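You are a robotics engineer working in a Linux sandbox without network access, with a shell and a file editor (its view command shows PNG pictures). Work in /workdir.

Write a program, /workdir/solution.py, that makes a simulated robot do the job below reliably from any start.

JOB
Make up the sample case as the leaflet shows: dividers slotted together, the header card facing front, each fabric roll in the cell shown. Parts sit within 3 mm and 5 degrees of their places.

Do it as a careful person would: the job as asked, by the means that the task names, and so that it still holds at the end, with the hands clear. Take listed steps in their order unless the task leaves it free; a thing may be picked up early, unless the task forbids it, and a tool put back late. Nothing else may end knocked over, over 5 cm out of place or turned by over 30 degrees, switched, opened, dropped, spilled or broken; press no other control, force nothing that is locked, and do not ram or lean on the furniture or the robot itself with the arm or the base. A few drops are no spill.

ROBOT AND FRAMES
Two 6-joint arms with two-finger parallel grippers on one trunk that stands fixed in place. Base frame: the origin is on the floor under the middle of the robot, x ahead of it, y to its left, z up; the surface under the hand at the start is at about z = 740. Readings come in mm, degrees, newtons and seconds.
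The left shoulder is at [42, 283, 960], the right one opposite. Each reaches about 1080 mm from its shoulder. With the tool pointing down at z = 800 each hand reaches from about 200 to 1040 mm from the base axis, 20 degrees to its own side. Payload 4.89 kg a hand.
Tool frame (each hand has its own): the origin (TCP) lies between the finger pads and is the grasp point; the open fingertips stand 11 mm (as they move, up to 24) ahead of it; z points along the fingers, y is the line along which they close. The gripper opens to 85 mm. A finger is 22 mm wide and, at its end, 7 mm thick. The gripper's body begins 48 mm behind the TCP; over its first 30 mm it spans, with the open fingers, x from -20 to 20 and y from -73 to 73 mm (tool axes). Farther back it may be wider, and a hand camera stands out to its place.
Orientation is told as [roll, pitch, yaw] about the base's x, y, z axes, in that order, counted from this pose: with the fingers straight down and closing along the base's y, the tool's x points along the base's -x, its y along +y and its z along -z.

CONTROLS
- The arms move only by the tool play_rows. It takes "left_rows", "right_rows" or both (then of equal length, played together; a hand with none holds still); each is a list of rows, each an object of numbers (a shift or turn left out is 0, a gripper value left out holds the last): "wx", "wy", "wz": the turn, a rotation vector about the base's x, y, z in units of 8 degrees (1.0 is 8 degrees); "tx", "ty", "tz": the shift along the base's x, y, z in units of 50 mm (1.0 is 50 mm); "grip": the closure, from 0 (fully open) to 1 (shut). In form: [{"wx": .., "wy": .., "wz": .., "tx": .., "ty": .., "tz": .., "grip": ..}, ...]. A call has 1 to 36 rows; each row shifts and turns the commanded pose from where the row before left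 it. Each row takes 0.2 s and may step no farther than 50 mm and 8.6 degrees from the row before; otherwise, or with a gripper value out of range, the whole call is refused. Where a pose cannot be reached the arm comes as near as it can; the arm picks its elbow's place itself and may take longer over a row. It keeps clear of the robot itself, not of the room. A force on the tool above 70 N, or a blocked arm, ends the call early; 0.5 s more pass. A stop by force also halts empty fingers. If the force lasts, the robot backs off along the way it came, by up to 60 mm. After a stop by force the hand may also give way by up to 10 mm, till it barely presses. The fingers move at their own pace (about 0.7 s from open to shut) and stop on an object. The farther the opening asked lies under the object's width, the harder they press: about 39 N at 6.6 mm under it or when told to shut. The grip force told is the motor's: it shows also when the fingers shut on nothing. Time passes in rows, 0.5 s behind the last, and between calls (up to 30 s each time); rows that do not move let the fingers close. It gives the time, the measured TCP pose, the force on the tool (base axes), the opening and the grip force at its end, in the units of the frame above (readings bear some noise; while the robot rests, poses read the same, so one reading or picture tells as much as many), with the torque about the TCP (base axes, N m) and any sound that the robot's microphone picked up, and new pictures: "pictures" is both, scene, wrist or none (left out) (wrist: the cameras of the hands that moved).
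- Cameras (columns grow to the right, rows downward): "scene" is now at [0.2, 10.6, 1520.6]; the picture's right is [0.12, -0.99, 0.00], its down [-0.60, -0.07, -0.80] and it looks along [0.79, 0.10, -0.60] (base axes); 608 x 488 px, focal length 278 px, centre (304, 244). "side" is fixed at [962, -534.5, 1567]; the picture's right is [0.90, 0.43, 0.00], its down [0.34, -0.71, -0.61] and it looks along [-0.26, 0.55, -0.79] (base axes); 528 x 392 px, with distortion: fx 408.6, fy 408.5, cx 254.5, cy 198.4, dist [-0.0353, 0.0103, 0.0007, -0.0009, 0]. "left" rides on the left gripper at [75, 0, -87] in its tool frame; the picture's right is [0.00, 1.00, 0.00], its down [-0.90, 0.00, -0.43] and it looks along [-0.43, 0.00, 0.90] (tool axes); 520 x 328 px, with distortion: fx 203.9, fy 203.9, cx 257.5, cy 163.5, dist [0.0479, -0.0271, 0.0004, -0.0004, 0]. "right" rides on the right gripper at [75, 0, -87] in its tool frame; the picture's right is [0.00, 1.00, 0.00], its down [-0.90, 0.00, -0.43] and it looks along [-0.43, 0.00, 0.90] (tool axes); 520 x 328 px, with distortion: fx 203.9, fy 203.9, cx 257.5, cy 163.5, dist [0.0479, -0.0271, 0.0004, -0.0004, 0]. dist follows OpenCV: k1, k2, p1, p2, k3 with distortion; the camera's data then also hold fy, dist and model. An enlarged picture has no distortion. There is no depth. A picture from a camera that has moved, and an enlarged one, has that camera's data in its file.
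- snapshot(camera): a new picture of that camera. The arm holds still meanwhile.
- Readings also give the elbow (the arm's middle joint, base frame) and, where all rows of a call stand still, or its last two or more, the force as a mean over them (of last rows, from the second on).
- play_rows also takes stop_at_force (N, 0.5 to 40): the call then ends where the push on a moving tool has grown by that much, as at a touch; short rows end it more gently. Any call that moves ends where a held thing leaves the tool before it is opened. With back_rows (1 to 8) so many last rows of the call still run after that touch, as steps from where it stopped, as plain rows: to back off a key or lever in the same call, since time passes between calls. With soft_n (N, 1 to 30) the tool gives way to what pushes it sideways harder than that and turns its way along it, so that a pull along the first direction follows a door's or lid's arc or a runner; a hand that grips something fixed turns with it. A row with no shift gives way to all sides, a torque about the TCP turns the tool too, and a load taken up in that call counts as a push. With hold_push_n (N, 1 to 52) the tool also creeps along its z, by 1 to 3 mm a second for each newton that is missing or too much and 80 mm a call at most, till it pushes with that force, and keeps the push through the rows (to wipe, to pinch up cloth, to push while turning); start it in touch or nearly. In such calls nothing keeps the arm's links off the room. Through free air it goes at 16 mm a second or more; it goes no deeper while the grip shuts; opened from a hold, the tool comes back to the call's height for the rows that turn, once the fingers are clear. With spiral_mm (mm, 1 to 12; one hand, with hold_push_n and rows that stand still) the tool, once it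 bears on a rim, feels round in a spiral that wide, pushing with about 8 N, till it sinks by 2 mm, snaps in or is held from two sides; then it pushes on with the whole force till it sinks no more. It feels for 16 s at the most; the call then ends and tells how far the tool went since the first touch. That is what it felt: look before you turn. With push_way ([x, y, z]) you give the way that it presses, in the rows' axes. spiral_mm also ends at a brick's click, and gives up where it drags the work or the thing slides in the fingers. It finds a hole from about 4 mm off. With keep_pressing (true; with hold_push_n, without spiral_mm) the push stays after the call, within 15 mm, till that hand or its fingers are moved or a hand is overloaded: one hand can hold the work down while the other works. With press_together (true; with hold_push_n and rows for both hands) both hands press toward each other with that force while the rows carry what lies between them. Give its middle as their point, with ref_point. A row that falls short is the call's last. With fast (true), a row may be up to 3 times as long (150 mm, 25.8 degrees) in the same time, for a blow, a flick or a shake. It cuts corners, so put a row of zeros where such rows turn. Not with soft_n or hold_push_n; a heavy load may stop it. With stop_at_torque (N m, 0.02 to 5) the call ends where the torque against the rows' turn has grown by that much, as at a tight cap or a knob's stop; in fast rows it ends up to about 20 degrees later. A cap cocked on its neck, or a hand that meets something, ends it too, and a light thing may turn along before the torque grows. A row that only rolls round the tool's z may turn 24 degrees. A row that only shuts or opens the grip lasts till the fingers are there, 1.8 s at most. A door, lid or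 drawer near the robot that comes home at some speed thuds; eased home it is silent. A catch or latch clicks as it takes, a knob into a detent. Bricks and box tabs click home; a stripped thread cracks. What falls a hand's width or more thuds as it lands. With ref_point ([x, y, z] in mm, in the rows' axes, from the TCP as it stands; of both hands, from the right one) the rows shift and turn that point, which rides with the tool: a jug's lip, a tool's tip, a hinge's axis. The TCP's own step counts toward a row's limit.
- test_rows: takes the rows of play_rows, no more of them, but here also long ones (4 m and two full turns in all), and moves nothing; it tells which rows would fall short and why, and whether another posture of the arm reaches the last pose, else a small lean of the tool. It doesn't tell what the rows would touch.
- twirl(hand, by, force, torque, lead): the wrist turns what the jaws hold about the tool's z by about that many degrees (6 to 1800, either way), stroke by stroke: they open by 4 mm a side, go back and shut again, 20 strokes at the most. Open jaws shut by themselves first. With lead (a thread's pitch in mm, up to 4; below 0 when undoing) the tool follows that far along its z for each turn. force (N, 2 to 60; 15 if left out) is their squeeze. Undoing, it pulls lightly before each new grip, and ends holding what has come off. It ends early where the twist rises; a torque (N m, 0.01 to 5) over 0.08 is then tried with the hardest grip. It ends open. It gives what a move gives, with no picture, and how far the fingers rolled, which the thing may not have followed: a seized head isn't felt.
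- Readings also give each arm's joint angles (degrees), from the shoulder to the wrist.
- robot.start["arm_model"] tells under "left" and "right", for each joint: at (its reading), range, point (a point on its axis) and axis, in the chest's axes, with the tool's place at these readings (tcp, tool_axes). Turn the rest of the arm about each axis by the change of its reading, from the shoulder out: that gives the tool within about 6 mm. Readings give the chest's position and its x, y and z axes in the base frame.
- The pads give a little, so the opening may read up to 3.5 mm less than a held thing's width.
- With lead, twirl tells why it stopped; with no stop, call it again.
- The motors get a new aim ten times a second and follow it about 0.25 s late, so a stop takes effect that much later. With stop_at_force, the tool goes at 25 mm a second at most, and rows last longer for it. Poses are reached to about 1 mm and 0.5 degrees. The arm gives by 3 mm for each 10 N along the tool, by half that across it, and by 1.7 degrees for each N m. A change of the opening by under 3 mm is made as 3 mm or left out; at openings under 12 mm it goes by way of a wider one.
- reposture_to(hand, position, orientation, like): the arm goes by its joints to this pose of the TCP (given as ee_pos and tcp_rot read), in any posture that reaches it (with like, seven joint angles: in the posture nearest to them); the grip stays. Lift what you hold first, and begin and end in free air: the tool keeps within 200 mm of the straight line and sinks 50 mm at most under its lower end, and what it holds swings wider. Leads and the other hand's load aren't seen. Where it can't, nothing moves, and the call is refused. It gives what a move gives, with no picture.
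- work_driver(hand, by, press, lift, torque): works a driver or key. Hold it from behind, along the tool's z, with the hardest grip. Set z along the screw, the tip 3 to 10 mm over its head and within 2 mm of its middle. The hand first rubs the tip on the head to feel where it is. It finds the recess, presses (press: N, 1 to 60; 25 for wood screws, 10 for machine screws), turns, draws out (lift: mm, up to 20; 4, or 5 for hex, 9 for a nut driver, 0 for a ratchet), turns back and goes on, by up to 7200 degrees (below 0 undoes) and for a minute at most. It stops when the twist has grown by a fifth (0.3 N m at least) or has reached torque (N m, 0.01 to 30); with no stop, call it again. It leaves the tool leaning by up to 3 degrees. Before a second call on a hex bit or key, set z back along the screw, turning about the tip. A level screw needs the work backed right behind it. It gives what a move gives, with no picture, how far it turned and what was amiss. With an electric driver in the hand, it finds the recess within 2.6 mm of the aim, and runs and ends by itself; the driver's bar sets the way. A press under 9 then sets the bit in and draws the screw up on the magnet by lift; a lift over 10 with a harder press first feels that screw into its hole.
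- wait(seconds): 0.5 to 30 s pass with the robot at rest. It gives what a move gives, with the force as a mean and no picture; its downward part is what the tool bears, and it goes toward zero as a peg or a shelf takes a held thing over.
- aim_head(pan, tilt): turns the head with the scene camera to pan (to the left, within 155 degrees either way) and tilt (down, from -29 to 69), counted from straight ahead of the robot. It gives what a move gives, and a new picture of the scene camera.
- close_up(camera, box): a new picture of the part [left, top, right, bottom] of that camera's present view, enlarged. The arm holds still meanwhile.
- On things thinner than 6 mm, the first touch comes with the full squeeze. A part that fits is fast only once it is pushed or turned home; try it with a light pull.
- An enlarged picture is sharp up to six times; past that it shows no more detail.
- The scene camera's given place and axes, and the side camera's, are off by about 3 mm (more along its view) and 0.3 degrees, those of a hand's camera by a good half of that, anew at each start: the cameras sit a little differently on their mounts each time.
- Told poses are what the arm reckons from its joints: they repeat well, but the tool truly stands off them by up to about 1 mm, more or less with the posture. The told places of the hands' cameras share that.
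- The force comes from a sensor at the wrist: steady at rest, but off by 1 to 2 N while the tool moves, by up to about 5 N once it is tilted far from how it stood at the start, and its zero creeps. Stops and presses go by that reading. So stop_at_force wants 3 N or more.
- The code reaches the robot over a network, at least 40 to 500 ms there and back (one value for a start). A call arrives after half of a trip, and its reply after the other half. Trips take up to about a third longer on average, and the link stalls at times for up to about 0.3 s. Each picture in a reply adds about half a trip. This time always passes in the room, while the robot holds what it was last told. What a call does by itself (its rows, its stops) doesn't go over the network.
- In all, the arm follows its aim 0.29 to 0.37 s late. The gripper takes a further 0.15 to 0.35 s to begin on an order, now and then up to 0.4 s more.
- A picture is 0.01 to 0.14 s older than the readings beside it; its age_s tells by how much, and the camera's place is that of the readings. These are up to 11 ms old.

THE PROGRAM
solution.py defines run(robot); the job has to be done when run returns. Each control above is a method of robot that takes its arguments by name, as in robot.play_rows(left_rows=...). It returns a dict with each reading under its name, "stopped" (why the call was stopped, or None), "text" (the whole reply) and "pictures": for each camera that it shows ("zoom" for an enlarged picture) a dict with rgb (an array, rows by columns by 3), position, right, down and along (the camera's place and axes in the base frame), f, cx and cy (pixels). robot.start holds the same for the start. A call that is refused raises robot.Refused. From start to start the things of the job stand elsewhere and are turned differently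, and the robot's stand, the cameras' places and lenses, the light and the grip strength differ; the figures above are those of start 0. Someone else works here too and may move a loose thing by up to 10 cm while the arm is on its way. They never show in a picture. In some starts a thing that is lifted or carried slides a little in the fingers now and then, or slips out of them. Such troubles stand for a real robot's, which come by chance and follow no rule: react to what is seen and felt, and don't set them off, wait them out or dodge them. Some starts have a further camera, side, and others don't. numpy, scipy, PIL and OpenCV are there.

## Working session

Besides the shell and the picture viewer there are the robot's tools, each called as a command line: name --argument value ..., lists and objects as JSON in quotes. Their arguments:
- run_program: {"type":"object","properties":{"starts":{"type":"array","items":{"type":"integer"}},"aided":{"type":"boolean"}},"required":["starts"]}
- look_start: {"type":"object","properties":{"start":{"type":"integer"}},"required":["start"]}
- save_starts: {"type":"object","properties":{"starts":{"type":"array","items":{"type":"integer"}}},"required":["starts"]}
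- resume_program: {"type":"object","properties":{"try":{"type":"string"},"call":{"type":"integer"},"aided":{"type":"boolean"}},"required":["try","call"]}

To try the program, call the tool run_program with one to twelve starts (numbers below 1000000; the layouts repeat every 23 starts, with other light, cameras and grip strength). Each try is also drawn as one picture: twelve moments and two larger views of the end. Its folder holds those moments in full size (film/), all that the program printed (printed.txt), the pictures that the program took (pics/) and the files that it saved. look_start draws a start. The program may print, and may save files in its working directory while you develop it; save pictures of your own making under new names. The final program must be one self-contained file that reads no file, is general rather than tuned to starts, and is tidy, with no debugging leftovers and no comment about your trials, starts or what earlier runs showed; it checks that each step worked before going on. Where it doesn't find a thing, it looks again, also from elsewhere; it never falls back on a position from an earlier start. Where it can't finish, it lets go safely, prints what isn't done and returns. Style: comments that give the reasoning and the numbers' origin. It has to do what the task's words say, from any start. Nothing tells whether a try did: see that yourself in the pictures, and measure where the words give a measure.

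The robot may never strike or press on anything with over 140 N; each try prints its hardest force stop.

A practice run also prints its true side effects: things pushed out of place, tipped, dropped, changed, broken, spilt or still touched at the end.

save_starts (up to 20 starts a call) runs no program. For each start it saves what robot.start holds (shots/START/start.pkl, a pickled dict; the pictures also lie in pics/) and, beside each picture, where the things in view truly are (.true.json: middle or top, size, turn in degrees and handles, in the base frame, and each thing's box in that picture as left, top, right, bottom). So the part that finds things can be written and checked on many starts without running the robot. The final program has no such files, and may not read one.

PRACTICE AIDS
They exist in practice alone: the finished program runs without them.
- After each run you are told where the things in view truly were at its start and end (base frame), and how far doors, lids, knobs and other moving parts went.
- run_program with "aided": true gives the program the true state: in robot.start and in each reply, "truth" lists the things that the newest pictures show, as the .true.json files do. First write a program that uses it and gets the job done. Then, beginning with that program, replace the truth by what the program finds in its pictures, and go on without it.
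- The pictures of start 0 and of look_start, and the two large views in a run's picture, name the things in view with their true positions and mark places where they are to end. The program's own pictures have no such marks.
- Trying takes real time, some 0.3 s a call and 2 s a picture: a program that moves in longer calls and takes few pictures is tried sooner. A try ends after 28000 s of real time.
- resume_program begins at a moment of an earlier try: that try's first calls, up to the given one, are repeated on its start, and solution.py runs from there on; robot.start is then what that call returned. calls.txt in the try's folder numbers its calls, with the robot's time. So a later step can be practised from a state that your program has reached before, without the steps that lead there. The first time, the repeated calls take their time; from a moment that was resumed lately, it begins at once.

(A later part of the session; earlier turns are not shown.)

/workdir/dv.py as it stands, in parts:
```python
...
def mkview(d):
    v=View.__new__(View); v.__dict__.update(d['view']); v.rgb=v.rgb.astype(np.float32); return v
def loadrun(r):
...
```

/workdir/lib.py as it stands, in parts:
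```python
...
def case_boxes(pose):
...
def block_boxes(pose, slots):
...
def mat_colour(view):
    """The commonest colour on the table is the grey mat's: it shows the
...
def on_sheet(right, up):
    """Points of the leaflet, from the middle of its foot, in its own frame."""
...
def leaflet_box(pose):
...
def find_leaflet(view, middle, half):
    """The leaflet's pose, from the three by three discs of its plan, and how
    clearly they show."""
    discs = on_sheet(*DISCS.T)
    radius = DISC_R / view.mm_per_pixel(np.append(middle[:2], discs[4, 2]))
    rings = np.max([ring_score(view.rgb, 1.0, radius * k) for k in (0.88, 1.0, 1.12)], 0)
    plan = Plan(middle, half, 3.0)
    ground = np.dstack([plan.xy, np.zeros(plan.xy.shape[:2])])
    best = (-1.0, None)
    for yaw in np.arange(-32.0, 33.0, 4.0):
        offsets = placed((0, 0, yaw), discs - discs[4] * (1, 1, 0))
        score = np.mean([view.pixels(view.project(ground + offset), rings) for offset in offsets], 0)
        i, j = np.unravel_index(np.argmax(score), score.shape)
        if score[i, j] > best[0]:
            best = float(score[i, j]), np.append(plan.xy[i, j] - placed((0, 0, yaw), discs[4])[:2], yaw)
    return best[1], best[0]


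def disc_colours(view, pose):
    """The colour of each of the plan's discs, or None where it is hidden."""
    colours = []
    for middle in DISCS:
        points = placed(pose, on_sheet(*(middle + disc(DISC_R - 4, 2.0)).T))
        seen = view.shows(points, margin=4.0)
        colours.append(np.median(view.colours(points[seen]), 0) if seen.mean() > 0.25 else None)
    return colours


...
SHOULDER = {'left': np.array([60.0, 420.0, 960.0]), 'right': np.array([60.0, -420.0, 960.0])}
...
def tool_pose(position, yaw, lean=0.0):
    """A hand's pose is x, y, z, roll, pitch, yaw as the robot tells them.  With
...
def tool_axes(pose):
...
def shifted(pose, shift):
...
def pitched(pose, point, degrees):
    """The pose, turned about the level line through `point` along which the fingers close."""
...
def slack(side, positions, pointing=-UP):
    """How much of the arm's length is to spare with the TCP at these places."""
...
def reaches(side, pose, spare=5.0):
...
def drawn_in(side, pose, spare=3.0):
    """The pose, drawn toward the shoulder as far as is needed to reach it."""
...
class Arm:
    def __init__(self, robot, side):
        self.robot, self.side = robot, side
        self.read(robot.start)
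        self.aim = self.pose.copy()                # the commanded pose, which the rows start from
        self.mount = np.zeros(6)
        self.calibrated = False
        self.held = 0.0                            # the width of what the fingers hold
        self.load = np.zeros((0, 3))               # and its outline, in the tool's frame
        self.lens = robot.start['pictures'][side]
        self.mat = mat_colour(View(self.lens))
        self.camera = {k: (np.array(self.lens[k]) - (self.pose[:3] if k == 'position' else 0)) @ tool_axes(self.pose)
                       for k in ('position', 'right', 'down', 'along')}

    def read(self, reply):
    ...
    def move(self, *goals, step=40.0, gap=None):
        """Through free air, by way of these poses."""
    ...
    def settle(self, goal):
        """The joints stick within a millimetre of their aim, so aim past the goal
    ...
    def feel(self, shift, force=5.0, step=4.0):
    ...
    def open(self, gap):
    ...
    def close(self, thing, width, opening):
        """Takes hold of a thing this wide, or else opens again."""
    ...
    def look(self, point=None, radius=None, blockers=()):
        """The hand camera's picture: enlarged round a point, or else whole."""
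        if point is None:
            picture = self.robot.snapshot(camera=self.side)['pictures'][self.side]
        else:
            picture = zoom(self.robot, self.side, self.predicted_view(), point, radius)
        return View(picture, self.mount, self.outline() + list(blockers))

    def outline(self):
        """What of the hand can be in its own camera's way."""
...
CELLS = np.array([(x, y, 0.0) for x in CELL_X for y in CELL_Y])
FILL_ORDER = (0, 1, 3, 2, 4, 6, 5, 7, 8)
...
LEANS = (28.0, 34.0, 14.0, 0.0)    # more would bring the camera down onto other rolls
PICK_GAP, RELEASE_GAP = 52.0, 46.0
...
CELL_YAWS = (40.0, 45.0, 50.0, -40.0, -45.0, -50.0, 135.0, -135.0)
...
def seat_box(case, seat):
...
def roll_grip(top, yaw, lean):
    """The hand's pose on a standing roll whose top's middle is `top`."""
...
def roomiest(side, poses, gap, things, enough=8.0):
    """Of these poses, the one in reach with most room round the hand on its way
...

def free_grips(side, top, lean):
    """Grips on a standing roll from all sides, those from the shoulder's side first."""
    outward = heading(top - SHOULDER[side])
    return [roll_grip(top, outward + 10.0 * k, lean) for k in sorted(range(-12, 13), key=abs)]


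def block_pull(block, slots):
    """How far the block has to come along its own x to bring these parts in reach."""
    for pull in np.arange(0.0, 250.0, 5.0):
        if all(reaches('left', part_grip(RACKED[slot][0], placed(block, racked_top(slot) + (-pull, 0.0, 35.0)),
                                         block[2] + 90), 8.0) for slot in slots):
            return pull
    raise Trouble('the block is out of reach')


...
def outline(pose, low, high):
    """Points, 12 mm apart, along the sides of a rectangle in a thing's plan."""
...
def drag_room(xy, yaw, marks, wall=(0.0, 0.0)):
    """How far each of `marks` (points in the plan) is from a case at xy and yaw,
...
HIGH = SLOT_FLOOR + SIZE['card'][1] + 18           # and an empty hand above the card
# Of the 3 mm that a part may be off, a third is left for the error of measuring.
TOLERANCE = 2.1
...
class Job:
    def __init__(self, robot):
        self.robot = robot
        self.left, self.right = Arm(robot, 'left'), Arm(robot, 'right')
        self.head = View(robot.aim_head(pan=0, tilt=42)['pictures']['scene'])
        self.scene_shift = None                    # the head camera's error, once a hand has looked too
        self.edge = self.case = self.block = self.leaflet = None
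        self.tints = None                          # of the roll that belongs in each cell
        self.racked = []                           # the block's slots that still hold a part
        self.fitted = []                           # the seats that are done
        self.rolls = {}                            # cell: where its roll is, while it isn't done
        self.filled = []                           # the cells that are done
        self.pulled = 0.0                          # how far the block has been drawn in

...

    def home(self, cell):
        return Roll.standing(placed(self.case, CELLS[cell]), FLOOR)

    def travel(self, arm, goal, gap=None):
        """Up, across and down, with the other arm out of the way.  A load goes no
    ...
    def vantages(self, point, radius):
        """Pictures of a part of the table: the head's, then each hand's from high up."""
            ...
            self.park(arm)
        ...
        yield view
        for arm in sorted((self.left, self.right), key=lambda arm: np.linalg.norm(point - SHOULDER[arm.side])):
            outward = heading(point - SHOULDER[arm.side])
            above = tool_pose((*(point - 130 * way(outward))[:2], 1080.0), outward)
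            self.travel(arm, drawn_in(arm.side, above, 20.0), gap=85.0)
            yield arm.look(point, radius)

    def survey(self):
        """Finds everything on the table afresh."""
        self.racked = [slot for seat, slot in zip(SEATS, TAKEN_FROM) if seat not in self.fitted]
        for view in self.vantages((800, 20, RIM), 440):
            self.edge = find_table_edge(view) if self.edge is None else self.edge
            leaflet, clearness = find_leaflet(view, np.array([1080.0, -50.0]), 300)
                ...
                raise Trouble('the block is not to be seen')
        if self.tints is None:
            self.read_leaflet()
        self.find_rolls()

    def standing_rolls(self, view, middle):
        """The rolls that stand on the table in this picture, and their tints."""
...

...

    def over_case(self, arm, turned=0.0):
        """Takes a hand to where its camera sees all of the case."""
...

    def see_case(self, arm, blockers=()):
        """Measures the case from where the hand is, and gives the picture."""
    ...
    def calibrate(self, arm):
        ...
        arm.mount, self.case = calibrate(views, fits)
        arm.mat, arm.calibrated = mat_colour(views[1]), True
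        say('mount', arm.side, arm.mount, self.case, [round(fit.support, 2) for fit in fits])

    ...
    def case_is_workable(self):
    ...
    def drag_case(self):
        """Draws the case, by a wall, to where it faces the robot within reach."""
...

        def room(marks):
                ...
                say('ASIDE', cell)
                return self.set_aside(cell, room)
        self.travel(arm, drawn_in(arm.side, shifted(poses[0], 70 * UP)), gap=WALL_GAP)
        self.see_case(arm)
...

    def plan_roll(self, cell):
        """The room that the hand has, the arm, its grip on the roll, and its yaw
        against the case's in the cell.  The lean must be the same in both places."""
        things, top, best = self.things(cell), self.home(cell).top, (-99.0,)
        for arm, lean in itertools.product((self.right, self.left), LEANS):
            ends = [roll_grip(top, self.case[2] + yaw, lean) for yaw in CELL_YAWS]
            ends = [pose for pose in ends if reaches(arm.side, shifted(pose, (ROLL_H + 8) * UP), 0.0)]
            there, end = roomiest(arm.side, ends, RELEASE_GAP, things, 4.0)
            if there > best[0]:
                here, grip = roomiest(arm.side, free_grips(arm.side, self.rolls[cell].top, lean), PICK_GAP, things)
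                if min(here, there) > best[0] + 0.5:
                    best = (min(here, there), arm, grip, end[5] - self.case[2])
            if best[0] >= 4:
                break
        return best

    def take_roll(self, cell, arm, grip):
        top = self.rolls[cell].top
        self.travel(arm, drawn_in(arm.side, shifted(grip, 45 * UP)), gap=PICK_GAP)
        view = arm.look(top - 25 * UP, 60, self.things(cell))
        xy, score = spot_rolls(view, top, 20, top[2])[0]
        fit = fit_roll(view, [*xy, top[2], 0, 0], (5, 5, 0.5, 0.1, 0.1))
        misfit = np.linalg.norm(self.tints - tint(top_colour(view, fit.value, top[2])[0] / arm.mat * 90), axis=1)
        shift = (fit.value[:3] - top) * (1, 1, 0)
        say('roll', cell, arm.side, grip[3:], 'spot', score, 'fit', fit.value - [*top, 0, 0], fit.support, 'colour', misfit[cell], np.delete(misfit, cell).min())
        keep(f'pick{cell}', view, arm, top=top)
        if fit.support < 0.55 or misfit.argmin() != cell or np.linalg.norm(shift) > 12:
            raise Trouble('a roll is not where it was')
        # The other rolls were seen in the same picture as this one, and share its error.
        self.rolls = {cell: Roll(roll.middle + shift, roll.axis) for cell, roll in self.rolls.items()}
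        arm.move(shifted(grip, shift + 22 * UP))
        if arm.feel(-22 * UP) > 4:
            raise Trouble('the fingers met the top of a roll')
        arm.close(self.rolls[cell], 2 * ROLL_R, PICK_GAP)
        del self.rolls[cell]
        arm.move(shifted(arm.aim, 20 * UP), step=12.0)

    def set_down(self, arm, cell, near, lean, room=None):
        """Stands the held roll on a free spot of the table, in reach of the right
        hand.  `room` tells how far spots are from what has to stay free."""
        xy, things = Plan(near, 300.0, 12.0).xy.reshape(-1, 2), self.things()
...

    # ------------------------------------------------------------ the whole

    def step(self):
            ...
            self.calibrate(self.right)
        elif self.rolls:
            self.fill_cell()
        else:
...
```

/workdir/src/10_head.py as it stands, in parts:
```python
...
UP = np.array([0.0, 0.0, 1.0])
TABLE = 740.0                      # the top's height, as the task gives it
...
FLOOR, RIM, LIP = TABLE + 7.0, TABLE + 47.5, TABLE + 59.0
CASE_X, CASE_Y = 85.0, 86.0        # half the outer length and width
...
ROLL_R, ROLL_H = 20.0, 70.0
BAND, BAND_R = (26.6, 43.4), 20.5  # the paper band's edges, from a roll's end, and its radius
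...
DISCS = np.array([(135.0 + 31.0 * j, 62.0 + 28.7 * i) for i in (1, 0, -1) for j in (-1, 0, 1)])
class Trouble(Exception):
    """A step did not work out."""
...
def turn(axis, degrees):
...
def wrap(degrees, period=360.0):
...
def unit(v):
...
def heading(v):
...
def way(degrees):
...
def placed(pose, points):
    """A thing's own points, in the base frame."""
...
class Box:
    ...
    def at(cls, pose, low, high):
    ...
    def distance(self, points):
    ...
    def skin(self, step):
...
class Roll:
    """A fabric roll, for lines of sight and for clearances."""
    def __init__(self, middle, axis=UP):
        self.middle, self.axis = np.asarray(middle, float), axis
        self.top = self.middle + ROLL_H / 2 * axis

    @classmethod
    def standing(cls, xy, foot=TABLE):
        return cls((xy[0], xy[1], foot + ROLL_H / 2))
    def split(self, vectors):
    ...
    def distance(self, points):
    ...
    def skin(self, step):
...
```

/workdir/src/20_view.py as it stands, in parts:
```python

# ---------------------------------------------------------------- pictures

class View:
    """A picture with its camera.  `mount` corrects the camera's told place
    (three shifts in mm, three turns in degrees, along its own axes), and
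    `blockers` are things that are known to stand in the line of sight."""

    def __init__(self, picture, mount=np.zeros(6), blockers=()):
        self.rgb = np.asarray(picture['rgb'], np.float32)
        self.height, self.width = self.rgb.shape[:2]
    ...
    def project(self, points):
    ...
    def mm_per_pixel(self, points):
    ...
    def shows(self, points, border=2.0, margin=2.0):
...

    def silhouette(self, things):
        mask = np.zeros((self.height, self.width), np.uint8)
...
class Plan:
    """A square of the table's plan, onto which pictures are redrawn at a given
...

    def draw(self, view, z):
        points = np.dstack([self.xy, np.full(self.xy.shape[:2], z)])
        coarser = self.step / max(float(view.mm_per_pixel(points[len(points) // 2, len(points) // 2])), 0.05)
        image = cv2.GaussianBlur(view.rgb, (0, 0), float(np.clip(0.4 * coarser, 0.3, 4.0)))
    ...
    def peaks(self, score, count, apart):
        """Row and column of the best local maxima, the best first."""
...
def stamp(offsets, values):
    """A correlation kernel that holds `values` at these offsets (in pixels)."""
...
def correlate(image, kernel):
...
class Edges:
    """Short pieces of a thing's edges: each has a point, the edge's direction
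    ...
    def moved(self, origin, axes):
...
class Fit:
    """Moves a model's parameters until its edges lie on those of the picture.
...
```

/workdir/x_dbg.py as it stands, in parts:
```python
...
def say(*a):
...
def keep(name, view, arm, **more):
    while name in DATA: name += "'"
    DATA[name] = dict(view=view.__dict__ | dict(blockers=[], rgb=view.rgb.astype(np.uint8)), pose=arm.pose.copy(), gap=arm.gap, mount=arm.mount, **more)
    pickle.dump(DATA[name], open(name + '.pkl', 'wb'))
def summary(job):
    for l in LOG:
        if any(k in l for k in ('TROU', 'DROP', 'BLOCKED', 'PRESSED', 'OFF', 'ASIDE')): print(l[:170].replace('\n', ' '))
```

```bash
cd /workdir && cat > src/40_rolls.py <<'EOF'


# ---------------------------------------------------------------- the rolls

def disc(radius, step):
    ticks = np.arange(-radius, radius + step / 2, step)
    xy = np.stack(np.meshgrid(ticks, ticks), -1).reshape(-1, 2)
    return xy[np.linalg.norm(xy, axis=1) <= radius]


def arc(z, degrees, radius=ROLL_R):
    """A level arc round the z axis; its inward side is the middle."""
    a = np.radians(np.asarray(degrees, float))
    out = np.stack([np.cos(a), np.sin(a), 0 * a], -1)
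    return Edges(radius * out + z * UP, np.cross(UP, out), -out)


def colour_step(profiles):
    """How fast the colour changes along each profile, whichever way."""
    change = np.gradient(profiles, axis=1) / (profiles.mean((1, 2), keepdims=True) + 30)
    return np.linalg.norm(change - 0.5 * change.mean(-1, keepdims=True), axis=-1)


def ring_score(image, seen, radius):
    """How clearly a circle of this radius (in pixels) shows round each pixel."""
    image = cv2.GaussianBlur(np.log(image + 20), (0, 0), 1.0)
    image = image - 0.4 * image.mean(-1, keepdims=True)
    gx, gy = (cv2.Sobel(image, cv2.CV_32F, *d) / 8 for d in ((1, 0), (0, 1)))
    # With the angle doubled, an edge counts the same whichever side is brighter.
    level = (gx * gx + gy * gy).sum(-1) + 0.02 ** 2
    twice = [(gx * gx - gy * gy).sum(-1) / level * seen, 2 * (gx * gy).sum(-1) / level * seen]
    ring = arc(0.0, np.arange(0.0, 360.0, 3.0), radius).points[:, :2]
    angle = 2 * np.arctan2(ring[:, 1], ring[:, 0])
    return sum(correlate(t, stamp(ring, w / len(ring))) for t, w in zip(twice, (np.cos(angle), np.sin(angle))))


def spot_rolls(view, middle, half, foot=TABLE):
    """Rolls near `middle` that may stand at the height `foot`, as a circle of their
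    size shows where their tops would be; each with how clearly it shows."""
    plan = Plan(middle, half + ROLL_R + 6, 1.25)
    score = ring_score(*plan.draw(view, foot + ROLL_H), ROLL_R / plan.step)
    score[np.abs(plan.xy - middle[:2]).max(-1) > half] = -1
    return [(Roll.standing(plan.xy[i, j], foot), float(score[i, j])) for i, j in plan.peaks(score, 24, 24.0)]


def top_colour(view, roll):
    """A standing roll's colour, or black if its top is hidden."""
    points = roll.top + disc(ROLL_R - 5, 2.5) @ np.eye(3)[:2]
    seen = view.shows(points)
    return view.balanced(np.median(view.colours(points[seen]), 0)) if seen.mean() > 0.4 else np.zeros(3)


def roll_edges(roll, eye, top_shows):
    """The edges of a roll that show from `eye`: the two sides, and the near halves
    of the band's edges and of both ends' rims, or all of the top's."""
    aside = roll.split(eye - roll.top)[1]
    half = np.degrees(np.arccos(ROLL_R / max(np.linalg.norm(aside), ROLL_R + 1)))
    near = np.linspace(-0.8, 0.8, 13) * half
    e = arc(-0.5, np.arange(0.0, 360.0, 10.0) if top_shows else near)     # the ends are rounded by 0.5 mm
    for depth, radius in ((BAND[0], BAND_R), (BAND[1], BAND_R), (ROLL_H - 0.5, ROLL_R)):
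        e += arc(-depth, near, radius)
    for side in (1, -1):
        out = way(side * half)
        e += Edges.line((ROLL_R + 0.3) * out - 3 * UP, (ROLL_R + 0.3) * out - (ROLL_H - 3) * UP, -out)
    return e.moved(roll.top, np.column_stack([unit(aside), np.cross(roll.axis, unit(aside)), roll.axis]))


def fit_roll(view, guess, height=0.5, tilt=0.1, reaches=(4.0, 2.5, 1.5, 1.0)):
    """The roll as the picture shows it, and the support for that.  `height` and
    `tilt` are how far the guess may be wrong in these."""
    toward = unit(view.eye - guess.top)
    axis = guess.axis * np.sign(guess.axis @ toward)
    across = np.linalg.svd(axis[None])[2][1:]

    def roll(value):
        return Roll(guess.middle + value[:3], unit(axis + np.radians(value[3:]) @ across))

    fit = Fit(view, lambda value: roll_edges(roll(value), view.eye, axis @ toward > 0.12), np.zeros(5),
              (8.0, 8.0, height, tilt, tilt), reaches, response=colour_step)
    return roll(fit.value), fit.support


def pattern_score(view, maps, middles, axis):
    """How well a roll with this axis matches the picture at each of `middles`: its
    fabric on the side and the end that face the camera, a paler band round its
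    waist, and no such fabric just past its outline."""
    toward = unit(view.eye - middles[0])
    axis = axis * np.sign(axis @ toward)
    near = unit(toward - axis * (toward @ axis) + 1e-6)
    across = np.cross(axis, near)
    lengthwise = np.cross(across, toward)
    girth = arc(0.0, (-55, -28, 0, 28, 55)).points[:, :2] @ (near, across)
    rings = np.vstack([girth + s * axis for s in (-4, 4, -14, 14, -28, 22, 30)])      # the first two on the band
    end = ROLL_H / 2 * axis + arc(0.0, np.arange(0, 360, 20), 14.0).points[:, :2] @ (near, across)
    extent = ROLL_H / 2 * abs(axis @ lengthwise) + ROLL_R * abs(near @ lengthwise) + 5
    past = [s * axis + side * (ROLL_R + 5) * across for s in (-28, -14, 14, 28) for side in (1, -1)]
    past += [side * extent * lengthwise + s * across for s in (-8, 8) for side in (1, -1)]
    values = view.pixels(view.project(middles[:, None] + np.vstack([rings, end, past])), maps)
    light = np.digitize(np.append(np.tile(girth[:, 2] / ROLL_R, 5), [axis[2]] * len(end)), (0.3, 0.75))
    fabric = values[:, 10 + np.arange(len(light)), light].mean(1)
    paler = np.clip((values[:, :10, 3] - values[:, 10:20, 3]) / 0.35, 0, 1).mean(1)
    return fabric * (1 + paler) - 0.5 * values[:, -len(past):, :3].max(-1).mean(1)


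def find_fallen_roll(view, colour, middle, half, case):
    """Like fit_roll, for a roll of this colour that lies, leans or stands anyhow within
    `half` of `middle`.  Patches of its colour outside the view's blockers give lines
    of sight, along which it is tried at every tilt."""
    image = view.balanced(cv2.GaussianBlur(view.rgb, (0, 0), float(1.5 / view.mm_per_pixel(middle))))
    # How like the fabric each pixel is in the light that a side, a slope and a top get; and how pale it is.
    maps = [np.exp(-(tint_distance(image, light * colour) / 0.17) ** 2
                   - (np.log(image.sum(-1) / (light * colour.sum()) + 0.01) / 0.35) ** 2)
            for light in (0.52, 0.76, 1.0)]
    maps = np.dstack(maps + [np.log(image.min(-1) + 12)]).astype(np.float32)
    plan = Plan(middle, half, 4.0)
    ground = plan.at(TABLE + 50)
    free = view.pixels(view.project(ground), maps * ~view.silhouette(view.blockers)[..., None])
    fabric, paper = (ndimage.gaussian_filter(1.0 * m * view.shows(ground), 3.5)
                     for m in (free[..., 2], free[..., 3] > np.log(165)))
    axes = [turn('z', yaw) @ turn('y', tilt) @ UP for tilt, step in ((0, 360), (25, 45), (48, 30), (70, 20), (90, 20))
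            for yaw in range(0, 180 if tilt == 90 else 360, step)]
    guesses = []
    for i, j in plan.peaks(fabric * np.sqrt(paper + 0.02), 6, 50.0):
        toward = unit(view.eye - ground[i, j])
        line = ground[i, j] + np.outer(np.array([-25.0, 0.0, 30.0]) / toward[2], toward)
        middles = (line[:, None] + disc(30.0, 5.0) @ np.linalg.svd(toward[None])[2][1:]).reshape(-1, 3)
        for axis in axes:
            score = pattern_score(view, maps, middles, axis)
            guesses.append((score.max(), Roll(middles[score.argmax()], axis)))
    guesses = sorted(guesses, key=lambda guess: -guess[0])[:8]
    # Of a roll that stands in a cell, little but the top shows.
    guesses += [(1.0, roll) for roll, score in spot_rolls(view, case, CASE_Y, FLOOR)
                if score > 0.7 and tint_distance(top_colour(view, roll), colour) < 0.15]
    view.blockers = view.blockers + case_boxes(case)
    fits = [(*fit_roll(view, roll, 25.0, 20.0, (8.0, 6.0, 4.0, 2.5, 1.5, 1.0)), score) for score, roll in guesses]
    say('fallen', [(np.round(f[0].middle), round(f[1], 2), round(f[2], 2)) for f in fits[:2] + fits[8:]])
    return max(fits, key=lambda fit: fit[1] + 0.5 * fit[2])[:2]
EOF
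python3 - <<'EOF'
p='/workdir/src/20_view.py'; s=open(p).read()
s=s.replace('''# ---------------------------------------------------------------- pictures

''','''# ---------------------------------------------------------------- pictures

def tint_distance(a, b):
    """How unlike two colours are, however brightly each is lit."""
    ratios = np.log(a + 12.0) - np.log(b + 12.0)
    return np.linalg.norm(ratios - ratios.mean(-1, keepdims=True), axis=-1)


''')
s=s.replace('''    def silhouette(self''','''    @functools.cached_property
    def mat(self):
        """The colour of the table's grey mat shows the camera's cast and brightness."""
        image, seen = Plan((800.0, 0.0), 350.0, 5.0).draw(self, TABLE)
        pixels = image[seen & (tint_distance(image, np.zeros(3)) < 0.22)]
        return np.median(pixels, 0) if len(pixels) > 30 else np.full(3, 90.0)

    def balanced(self, rgb):
        return rgb / self.mat * 90

    def silhouette(self''')
s=s.replace('''    def draw(self, view, z):
        points = np.dstack([self.xy, np.full(self.xy.shape[:2], z)])
''','''    def at(self, z):
        return np.dstack([self.xy, np.full(self.xy.shape[:2], z)])

    def draw(self, view, z):
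        points = self.at(z)
''')
open(p,'w').write(s)

p='/workdir/src/45_leaflet.py'; s=open(p).read()
s=s.replace("    ground = np.dstack([plan.xy, np.zeros(plan.xy.shape[:2])])\n","    ground = plan.at(0.0)\n")
s=s.replace("colours.append(np.median(view.colours(points[seen]), 0) if","colours.append(view.balanced(np.median(view.colours(points[seen]), 0)) if")
open(p,'w').write(s)

p='/workdir/src/50_arm.py'; s=open(p).read()
s=s.replace("self.mat = mat_colour(View(self.lens))","self.mat = View(self.lens).mat")
s=s.replace('''        return View(picture, self.mount, self.outline() + list(blockers))
''','''        view = View(picture, self.mount, self.outline() + list(blockers))
        if point is not None and radius < 125:     # too little of the mat may show
            view.mat = self.mat
        return view
''')
open(p,'w').write(s)

p='/workdir/src/10_head.py'; s=open(p).read()
s=s.replace('''        self.top = self.middle + ROLL_H / 2 * axis

''','''        self.top = self.middle + ROLL_H / 2 * axis
        self.tilt = float(np.degrees(np.arccos(np.clip(axis[2], -1, 1))))

''')
open(p,'w').write(s)

p='/workdir/src/60_plan.py'; s=open(p).read()
old=s[s.index("def free_grips"):s.index("def block_pull")]
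s=s.replace(old,'''def free_grips(side, roll, lean):
    """Grips on a roll with which the hand leans so once the roll is upright.  One
    that stands can be taken from all sides, best from the shoulder's.  One that has
    fallen is taken across its width with the fingers closing level."""
    outward, top = heading(roll.middle - SHOULDER[side]), roll.middle + ROLL_H / 2 * UP
    if not roll.tilt:
        return [roll_grip(top, outward + 10.0 * k, lean) for k in sorted(range(-12, 13), key=abs)]
    grips = [pitched(roll_grip(top, outward + wrap(heading(sign * end.axis) - outward), lean), end.middle, sign * end.tilt)
             for end in (roll, Roll(roll.middle, -roll.axis)) for sign in (1, -1)]
    # At a greater lean the wrist would come down among the things on the table.
    return [grip for grip in grips if abs(grip[4]) <= 52]


''')
open(p,'w').write(s)

p='/workdir/src/70_job.py'; s=open(p).read()
s=s.replace("self.tints = None                          # of","self.colours = None                        # of")
s=s.replace("if self.tints is None:\n            self.read_leaflet()\n        self.find_rolls()","if self.colours is None:\n            self.read_leaflet()\n        else:\n            self.find_rolls()")
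old=s[s.index("    def standing_rolls"):s.index("    def over_case")]
s=s.replace(old,'''    def standing_rolls(self, view):
        """The rolls that stand on the table in this picture, and their colours."""
        spots = spot_rolls(view, ROLLS_AREA, 380)
        say('spots', [round(s, 2) for _, s in spots[:12]])
        rolls = [roll for roll, score in spots
                 if score > 0.7 and drag_room(self.case[:2], self.case[2], roll.middle[None, :2])[0] > 10]
        return rolls, np.array([top_colour(view, roll) for roll in rolls])

    def read_leaflet(self):
        """Gives each cell the roll whose colour is most like that of its disc."""
        for view in self.vantages(ROLLS_AREA, 320):
            rolls, colours = self.standing_rolls(view)
            if len(rolls) >= len(CELLS):
                break
        else:
            raise Trouble('a roll is not to be seen')
        for view in self.vantages(placed(self.leaflet, on_sheet(*DISCS[4])), 220):
            leaflet = find_leaflet(view, placed(self.leaflet, on_sheet(*DISCS[4])), 40)[0]
            view.blockers += case_boxes(self.case) + block_boxes(self.block, self.racked) + rolls
            discs = disc_colours(view, leaflet)
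            # One hidden disc gets the roll that is left over.
            cost = np.array([np.zeros(len(rolls)) if d is None else tint_distance(colours, d) for d in discs])
            cells, chosen = linear_sum_assignment(cost)
            say('discs', cost[cells, chosen], np.sort(cost, 1)[:, 1])
            if sum(d is None for d in discs) <= 1 and cost[cells, chosen].max() < 0.45:
                self.colours, self.rolls = colours[chosen], {cell: rolls[k] for cell, k in enumerate(chosen)}
                return
        raise Trouble("the leaflet's plan can't be read")

    def cell_for(self, colour):
        """The cell that a roll of this colour belongs in.  The colours lie 0.25 apart at least."""
        misfit = tint_distance(self.colours, colour)
        return int(misfit.argmin()) if misfit.min() < 0.17 else None

    def find_rolls(self):
        """Finds the rolls that aren't done, by their colours.  One that does not
        stand where it stood before is then looked at from near by."""
        before, self.rolls = self.rolls, {}
        for view in self.vantages(ROLLS_AREA, 380):
            missing = [cell for cell in FILL_ORDER if cell not in self.filled and cell not in self.rolls]
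            seen = {self.cell_for(colour): roll for roll, colour in reversed(list(zip(*self.standing_rolls(view))))}
            for cell in set(missing) & set(seen) & set(before):
                if np.linalg.norm(seen[cell].middle - before[cell].middle) < 12:
                    self.rolls[cell] = seen[cell]
            hand = view.blockers
            for cell in (cell for cell in missing if cell not in self.rolls):
                view.blockers = hand + self.tall_things()
                roll, support = ((seen[cell], 1.0) if cell in seen else
                                 find_fallen_roll(view, self.colours[cell], ROLLS_AREA, 380, self.case))
                say('rough', cell, roll.middle, roll.tilt, support)
                keep('lost', view, self.left, colour=self.colours[cell], case=self.case)
                if support > 0.5:
                    self.inspect_roll(cell, roll.middle)
            if len(self.rolls) + len(self.filled) == len(CELLS):
                return
        raise Trouble('a roll is not to be seen')

    def inspect_roll(self, cell, near):
        """Measures from above how a roll has come to rest."""
        arm = self.right if near[1] < 200 else self.left
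        view = self.look_down(arm, near, 100, 960.0, self.tall_things())
        keep('inspect', view, arm, colour=self.colours[cell], case=self.case, near=near)
        roll, support = find_fallen_roll(view, self.colours[cell], near, 80, self.case)
        say('INSPECT', cell, roll.middle, roll.tilt, support)
        if support < 0.6:
            return
        roll = Roll(roll.middle, UP if roll.tilt < 8 else roll.axis * np.sign(roll.axis[2]))
        inside = drag_room(self.case[:2], self.case[2], roll.middle[None, :2])[0] < 0
        if not roll.tilt and roll.top[2] < FLOOR + ROLL_H + 6:
            roll = Roll.standing(roll.middle, FLOOR if inside else TABLE)
        if np.linalg.norm(roll.middle - self.home(cell).middle) < 6:
            self.filled.append(cell)
        else:
            self.rolls[cell] = roll

''')
old=s[s.index("        for arm in sorted((self.left, self.right), key=lambda arm: np.linalg"):s.index("    def survey")]
s=s.replace(old,'''        for arm in sorted((self.left, self.right), key=lambda arm: np.linalg.norm(point - SHOULDER[arm.side])):
            yield self.look_down(arm, point, radius, 1080.0)

    def look_down(self, arm, point, radius, height, blockers=()):
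        # The camera stands 75 mm behind the fingers and looks 25 degrees forward.
        outward = heading(point - SHOULDER[arm.side])
        above = tool_pose((*(point - (0.75 * height - 680) * way(outward))[:2], height), outward)
        self.travel(arm, drawn_in(arm.side, above, 20.0), gap=85.0)
        return arm.look(point, radius, blockers)

''')
s=s.replace('''    def home(self, cell):''','''    def tall_things(self):
        """All but the case and its dividers, on which a roll may have fallen."""
        cards = [seat_box(self.case, seat) for seat in self.fitted if seat[0] == 'card']
        return cards + [self.home(cell) for cell in self.filled] + list(self.rolls.values()) + [leaflet_box(self.leaflet)]

    def home(self, cell):''')
s=s.replace("arm.mat, arm.calibrated = mat_colour(views[1]), True","arm.mat, arm.calibrated = views[1].mat, True")
s=s.replace("                return self.set_aside(cell, room)\n","                if not self.set_aside(cell, room):\n                    raise Trouble(\"a roll stands in the case's way\")\n                return\n")
old=s[s.index("    def plan_roll"):s.index("    # ------------------------------------------------------------ the whole")]
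new='''    def plan_roll(self, cell):
        """The room that the hand has, the arm, its grip on the roll, and its yaw
        against the case's in the cell.  The lean must be the same in both places."""
        things, home, best = self.things(cell), self.home(cell), (-99.0,)
        if any(roll.distance(home.skin(8.0)).min() < -4 for other, roll in self.rolls.items() if other != cell):
            return best
        for arm, lean in itertools.product((self.right, self.left), LEANS):
            ends = [roll_grip(home.top, self.case[2] + yaw, lean) for yaw in CELL_YAWS]
            ends = [pose for pose in ends if reaches(arm.side, shifted(pose, (ROLL_H + 8) * UP), 0.0)]
            there, end = roomiest(arm.side, ends, RELEASE_GAP, things, 4.0)
            if there > best[0]:
                here, grip = roomiest(arm.side, free_grips(arm.side, self.rolls[cell], lean), PICK_GAP, things)
                if min(here, there) > best[0] + 0.5:
                    best = (min(here, there), arm, grip, end[5] - self.case[2])
            if best[0] >= 4:
                break
        return best

    def take_roll(self, cell, arm, grip):
        expected = self.rolls[cell]
        self.travel(arm, drawn_in(arm.side, shifted(grip, 45 * UP)), gap=PICK_GAP)
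        view = arm.look(expected.middle + 10 * UP, 60, self.things(cell))
        keep(f'pick{cell}', view, arm, top=expected.top, axis=expected.axis)
        if expected.tilt or expected.top[2] > FLOOR + ROLL_H:
            roll, support = fit_roll(view, expected, 4.0, 5.0, (6.0, 4.0, 2.5, 1.5, 1.0))
        else:
            roll, support = fit_roll(view, spot_rolls(view, expected.top, 20, expected.top[2] - ROLL_H)[0][0])
        shift = roll.middle - expected.middle
        say('roll', cell, arm.side, grip[3:], 'fit', shift, support)
        if (support < 0.55 or np.linalg.norm(shift) > 12
                or not expected.tilt and self.cell_for(top_colour(view, roll)) != cell):
            raise Trouble('a roll is not where it was')
        arm.move(shifted(grip, shift + 22 * UP))
        if arm.feel(-22 * UP) > 4:
            raise Trouble('the fingers met the top of a roll')
        arm.close(roll, 2 * ROLL_R, PICK_GAP)
        # The other rolls were seen in the same picture as this one, and share its error.
        self.rolls = {other: Roll(roll.middle + shift * (1, 1, 0), roll.axis)
                      for other, roll in self.rolls.items() if other != cell}
        arm.move(shifted(arm.aim, 20 * UP), step=12.0)

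    def set_down(self, arm, cell, near, lean, room=None):
        """Stands the held roll on a free spot of the table, in reach of the right
        hand.  `room` tells how far spots are from what has to stay free."""
        spots, things = Plan(near, 300.0, 12.0).at(TABLE + ROLL_R).reshape(-1, 3), self.things()
        free = np.min([thing.distance(spots) for thing in things], 0) - ROLL_R
        free = np.minimum(free, room(spots[:, :2]) if room else free)
        good = (free > 35) & (spots[:, 0] > self.edge + 60) & (np.abs(spots[:, 1]) < 380) & (slack('right', spots) > 0)
        for spot in sorted(spots[good], key=lambda spot: np.linalg.norm(spot - near))[::3][:60]:
            roll = Roll.standing(spot)
            spare, grip = roomiest(arm.side, free_grips(arm.side, roll, lean), PICK_GAP + 8, things)
            if spare > 6:
                self.travel(arm, shifted(grip, 22 * UP))
                arm.feel(-30 * UP)
                arm.open(PICK_GAP + 8)
                self.rolls[cell] = roll
                return arm.move(shifted(arm.aim, 45 * UP), step=20.0)
        raise Trouble('there is no room to set a roll down')

    def set_aside(self, cell, room=None, least=1.5):
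        """Stands a roll somewhere else, if the fingers have at `least` this room round it."""
        roll, things, best = self.rolls[cell], self.things(cell), (least, None)
        for arm, lean in itertools.product((self.right, self.left), LEANS + (45.0, -14.0, -28.0, -45.0)):
            spare, grip = roomiest(arm.side, free_grips(arm.side, roll, lean), PICK_GAP, things)
            if spare > best[0] + (0.0 if best[1] is None else 0.5) and best[0] < 6:
                best = (spare, arm, grip, lean)
        say('ASIDE', cell, best[0], *best[2:])
        if best[1] is not None:
            _, arm, grip, lean = best
            self.take_roll(cell, arm, grip)
            self.set_down(arm, cell, roll.middle, lean, room)
        return best[1] is not None

    def seat_roll(self, cell, arm, lean, turned):
        """Carries the held roll to its cell, sees how it hangs, and lowers it in."""
        for _ in range(3):
            shown = self.home(cell).top + (ROLL_H + 18) * UP
            hover = roll_grip(shown, self.case[2] + turned, lean)
            self.travel(arm, hover)
            shown = Roll(shown + (arm.pose - hover)[:3] - ROLL_H / 2 * UP)
            view = arm.look(shown.middle - 3 * UP, 52)
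            keep(f'rheld{cell}', view, arm, top=shown.top)
            held, support = fit_roll(view, shown, 5.0, 5.0, (6.0, 4.0, 2.5, 1.5, 1.0))
            say('held', (held.middle - shown.middle) @ turn('z', hover[5]), held.tilt, support)
            if support < 0.55:
                raise Trouble('the held roll does not show')
            self.see_case(arm, [held])
            # The roll can only have tilted about the line along which the fingers close.
            tilt = np.degrees(np.arcsin(held.axis @ way(hover[5])))
            lean = -arm.pose[4] + tilt if abs(tilt) > 1.5 else lean
            home = tool_pose(self.home(cell).middle, self.case[2] + turned, lean)
            home = shifted(home, -tool_axes(home) @ ((held.middle - arm.pose[:3]) @ tool_axes(arm.pose)))
            ready = shifted(home, (RIM + 4 - FLOOR) * UP)
            arm.move(shifted(home, (ROLL_H + 8) * UP), ready, step=15.0)
            arm.settle(ready)
            if arm.feel(-12 * UP, 5.0, 2.0) < 2:
                arm.feel((home[2] - 1 - arm.aim[2]) * UP, 5.0, 3.0)
            say('inserted', arm.pose - home, arm.force)
            if arm.pose[2] - home[2] < 10:
                return
        raise Trouble('a roll does not go into its cell')

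    def check_roll(self, view, arm, cell):
        """Takes a cell off the list of those done unless its roll stands in its middle."""
        view.blockers = arm.outline() + self.things(cell)
        roll, support = fit_roll(view, self.home(cell))
        off = (roll.middle - self.home(cell).middle)[:2]
        say('set', cell, off @ turn('z', self.case[2])[:2, :2], support, tint_distance(top_colour(view, roll), self.colours[cell]))
        if support < 0.55 or self.cell_for(top_colour(view, roll)) != cell:
            self.filled.remove(cell)
            raise Trouble('a roll is not in its cell')
        if np.linalg.norm(off) > TOLERANCE:
            say('OFF', cell)
            self.filled.remove(cell)
            self.rolls[cell] = Roll.standing(roll.middle, FLOOR)

    def fill_cell(self, cell, arm, grip, turned):
        origin = self.rolls[cell].middle
        self.take_roll(cell, arm, grip)
        try:
            self.seat_roll(cell, arm, -grip[4], turned)
        except Trouble:
            if arm.held:
                self.set_down(arm, cell, origin, -grip[4])
            raise
        arm.open(RELEASE_GAP)
        self.filled.append(cell)
        arm.move(shifted(arm.aim, 50 * UP), step=20.0)
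        self.check_roll(self.see_case(arm), arm, cell)

    def next_roll(self):
        """Deals with the first roll round which the fingers have room; those that have
        fallen come first.  At a pinch the fingers may brush a neighbour."""
        order = sorted(self.rolls, key=lambda cell: (not self.rolls[cell].tilt and self.rolls[cell].top[2] < FLOOR + ROLL_H,
                                                     FILL_ORDER.index(cell)))
        for least, cell in itertools.product((1.5, -2.5), order):
            if self.rolls[cell].tilt:
                if self.set_aside(cell, least=least):
                    return
                continue
            room, *plan = self.plan_roll(cell)
            say('plan', cell, room)
            if room > least:
                return self.fill_cell(cell, *plan)
        if self.case_is_workable():
            raise Trouble('there is no room for the fingers round a roll')
        self.drag_case()

'''
s=s.replace(old,new).replace("        elif self.rolls:\n            self.fill_cell()","        elif self.rolls:\n            self.next_roll()")
s=s.replace("# Of the 3 mm that","ROLLS_AREA = np.array([820.0, -100.0, TABLE + ROLL_H])     # the middle of the mat's right half\n# Of the 3 mm that")
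open(p,'w').write(s)
p='/workdir/x_dbg.py'; s=open(p).read()
s=s.replace("'ASIDE')","'ASIDE', 'INSPECT', 'SABOT')").replace("blockers=[], rgb","rgb")
s=s.replace("view.__dict__ | dict(rgb","view.__dict__ | dict(blockers=[(type(b).__name__, b.__dict__) for b in view.blockers], rgb")
open(p,'w').write(s)
p='/workdir/dv.py'; s=open(p).read()
s=s.replace("v.rgb=v.rgb.astype(np.float32); return v","v.rgb=v.rgb.astype(np.float32); v.blockers=[mk(*b) for b in v.blockers]; return v\ndef mk(n,d):\n    c=dict(Box=Box,Roll=Roll)[n]; o=c.__new__(c); o.__dict__.update(d); return o")
open(p,'w').write(s)
EOF
cat > x_sab.py <<'EOF'

# practice only: lets things go at random moments of a carry
import random
KINDS, CHANCE = ('roll',), 0.35
_play, _close = Arm.play, Arm.close
RND = random.Random()
def _c(self, thing, width, opening):
    _close(self, thing, width, opening)
    kind = 'roll' if width == 40 else 'part' if width == 3 else 'wall'
    self.fuse = RND.randrange(*((3, 22) if kind == 'roll' else (3, 14))) if kind in KINDS and RND.random() < CHANCE and SAB[0] < 3 else None
SAB = [0]
def _p(self, poses, gap=None, **options):
    fuse = getattr(self, 'fuse', None)
    if fuse is None or not self.held or gap is not None: return _play(self, poses, gap, **options)
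    if fuse >= len(poses):
        self.fuse -= len(poses)
        return _play(self, poses, gap, **options)
    self.fuse = None; SAB[0] += 1
    rows = []
    for i, pose in enumerate(poses[:fuse + 3]):
        spin = Rotation.from_matrix(tool_axes(pose) @ tool_axes(self.aim).T).as_rotvec(degrees=True)
        row = dict(zip(('tx', 'ty', 'tz', 'wx', 'wy', 'wz'), [*(pose - self.aim)[:3] / 50, *spin / 8]))
        if i >= fuse: row['grip'] = 1 - (self.held + 14) / 85
        rows.append({a: float(b) for a, b in row.items()}); self.aim = pose
    reply = self.robot.play_rows(**{self.side + '_rows': rows}); self.read(reply)
    if reply['stopped']: self.aim = self.pose.copy()
    self.read(self.robot.wait(seconds=0.8)); self.held = 0.0
    say('SABOTAGE', self.side, self.pose)
    raise Trouble('let go')
Arm.play, Arm.close = _p, _c
EOF
./build.sh x_dbg.py x_sab.py; grep -n "tint(\|mat_colour\|roll_axis\|\.tints" lib.py; python3 -m pyflakes lib.py 2>/dev/null | grep -v "say\|keep\|summary"
```

```text
(no output)
```

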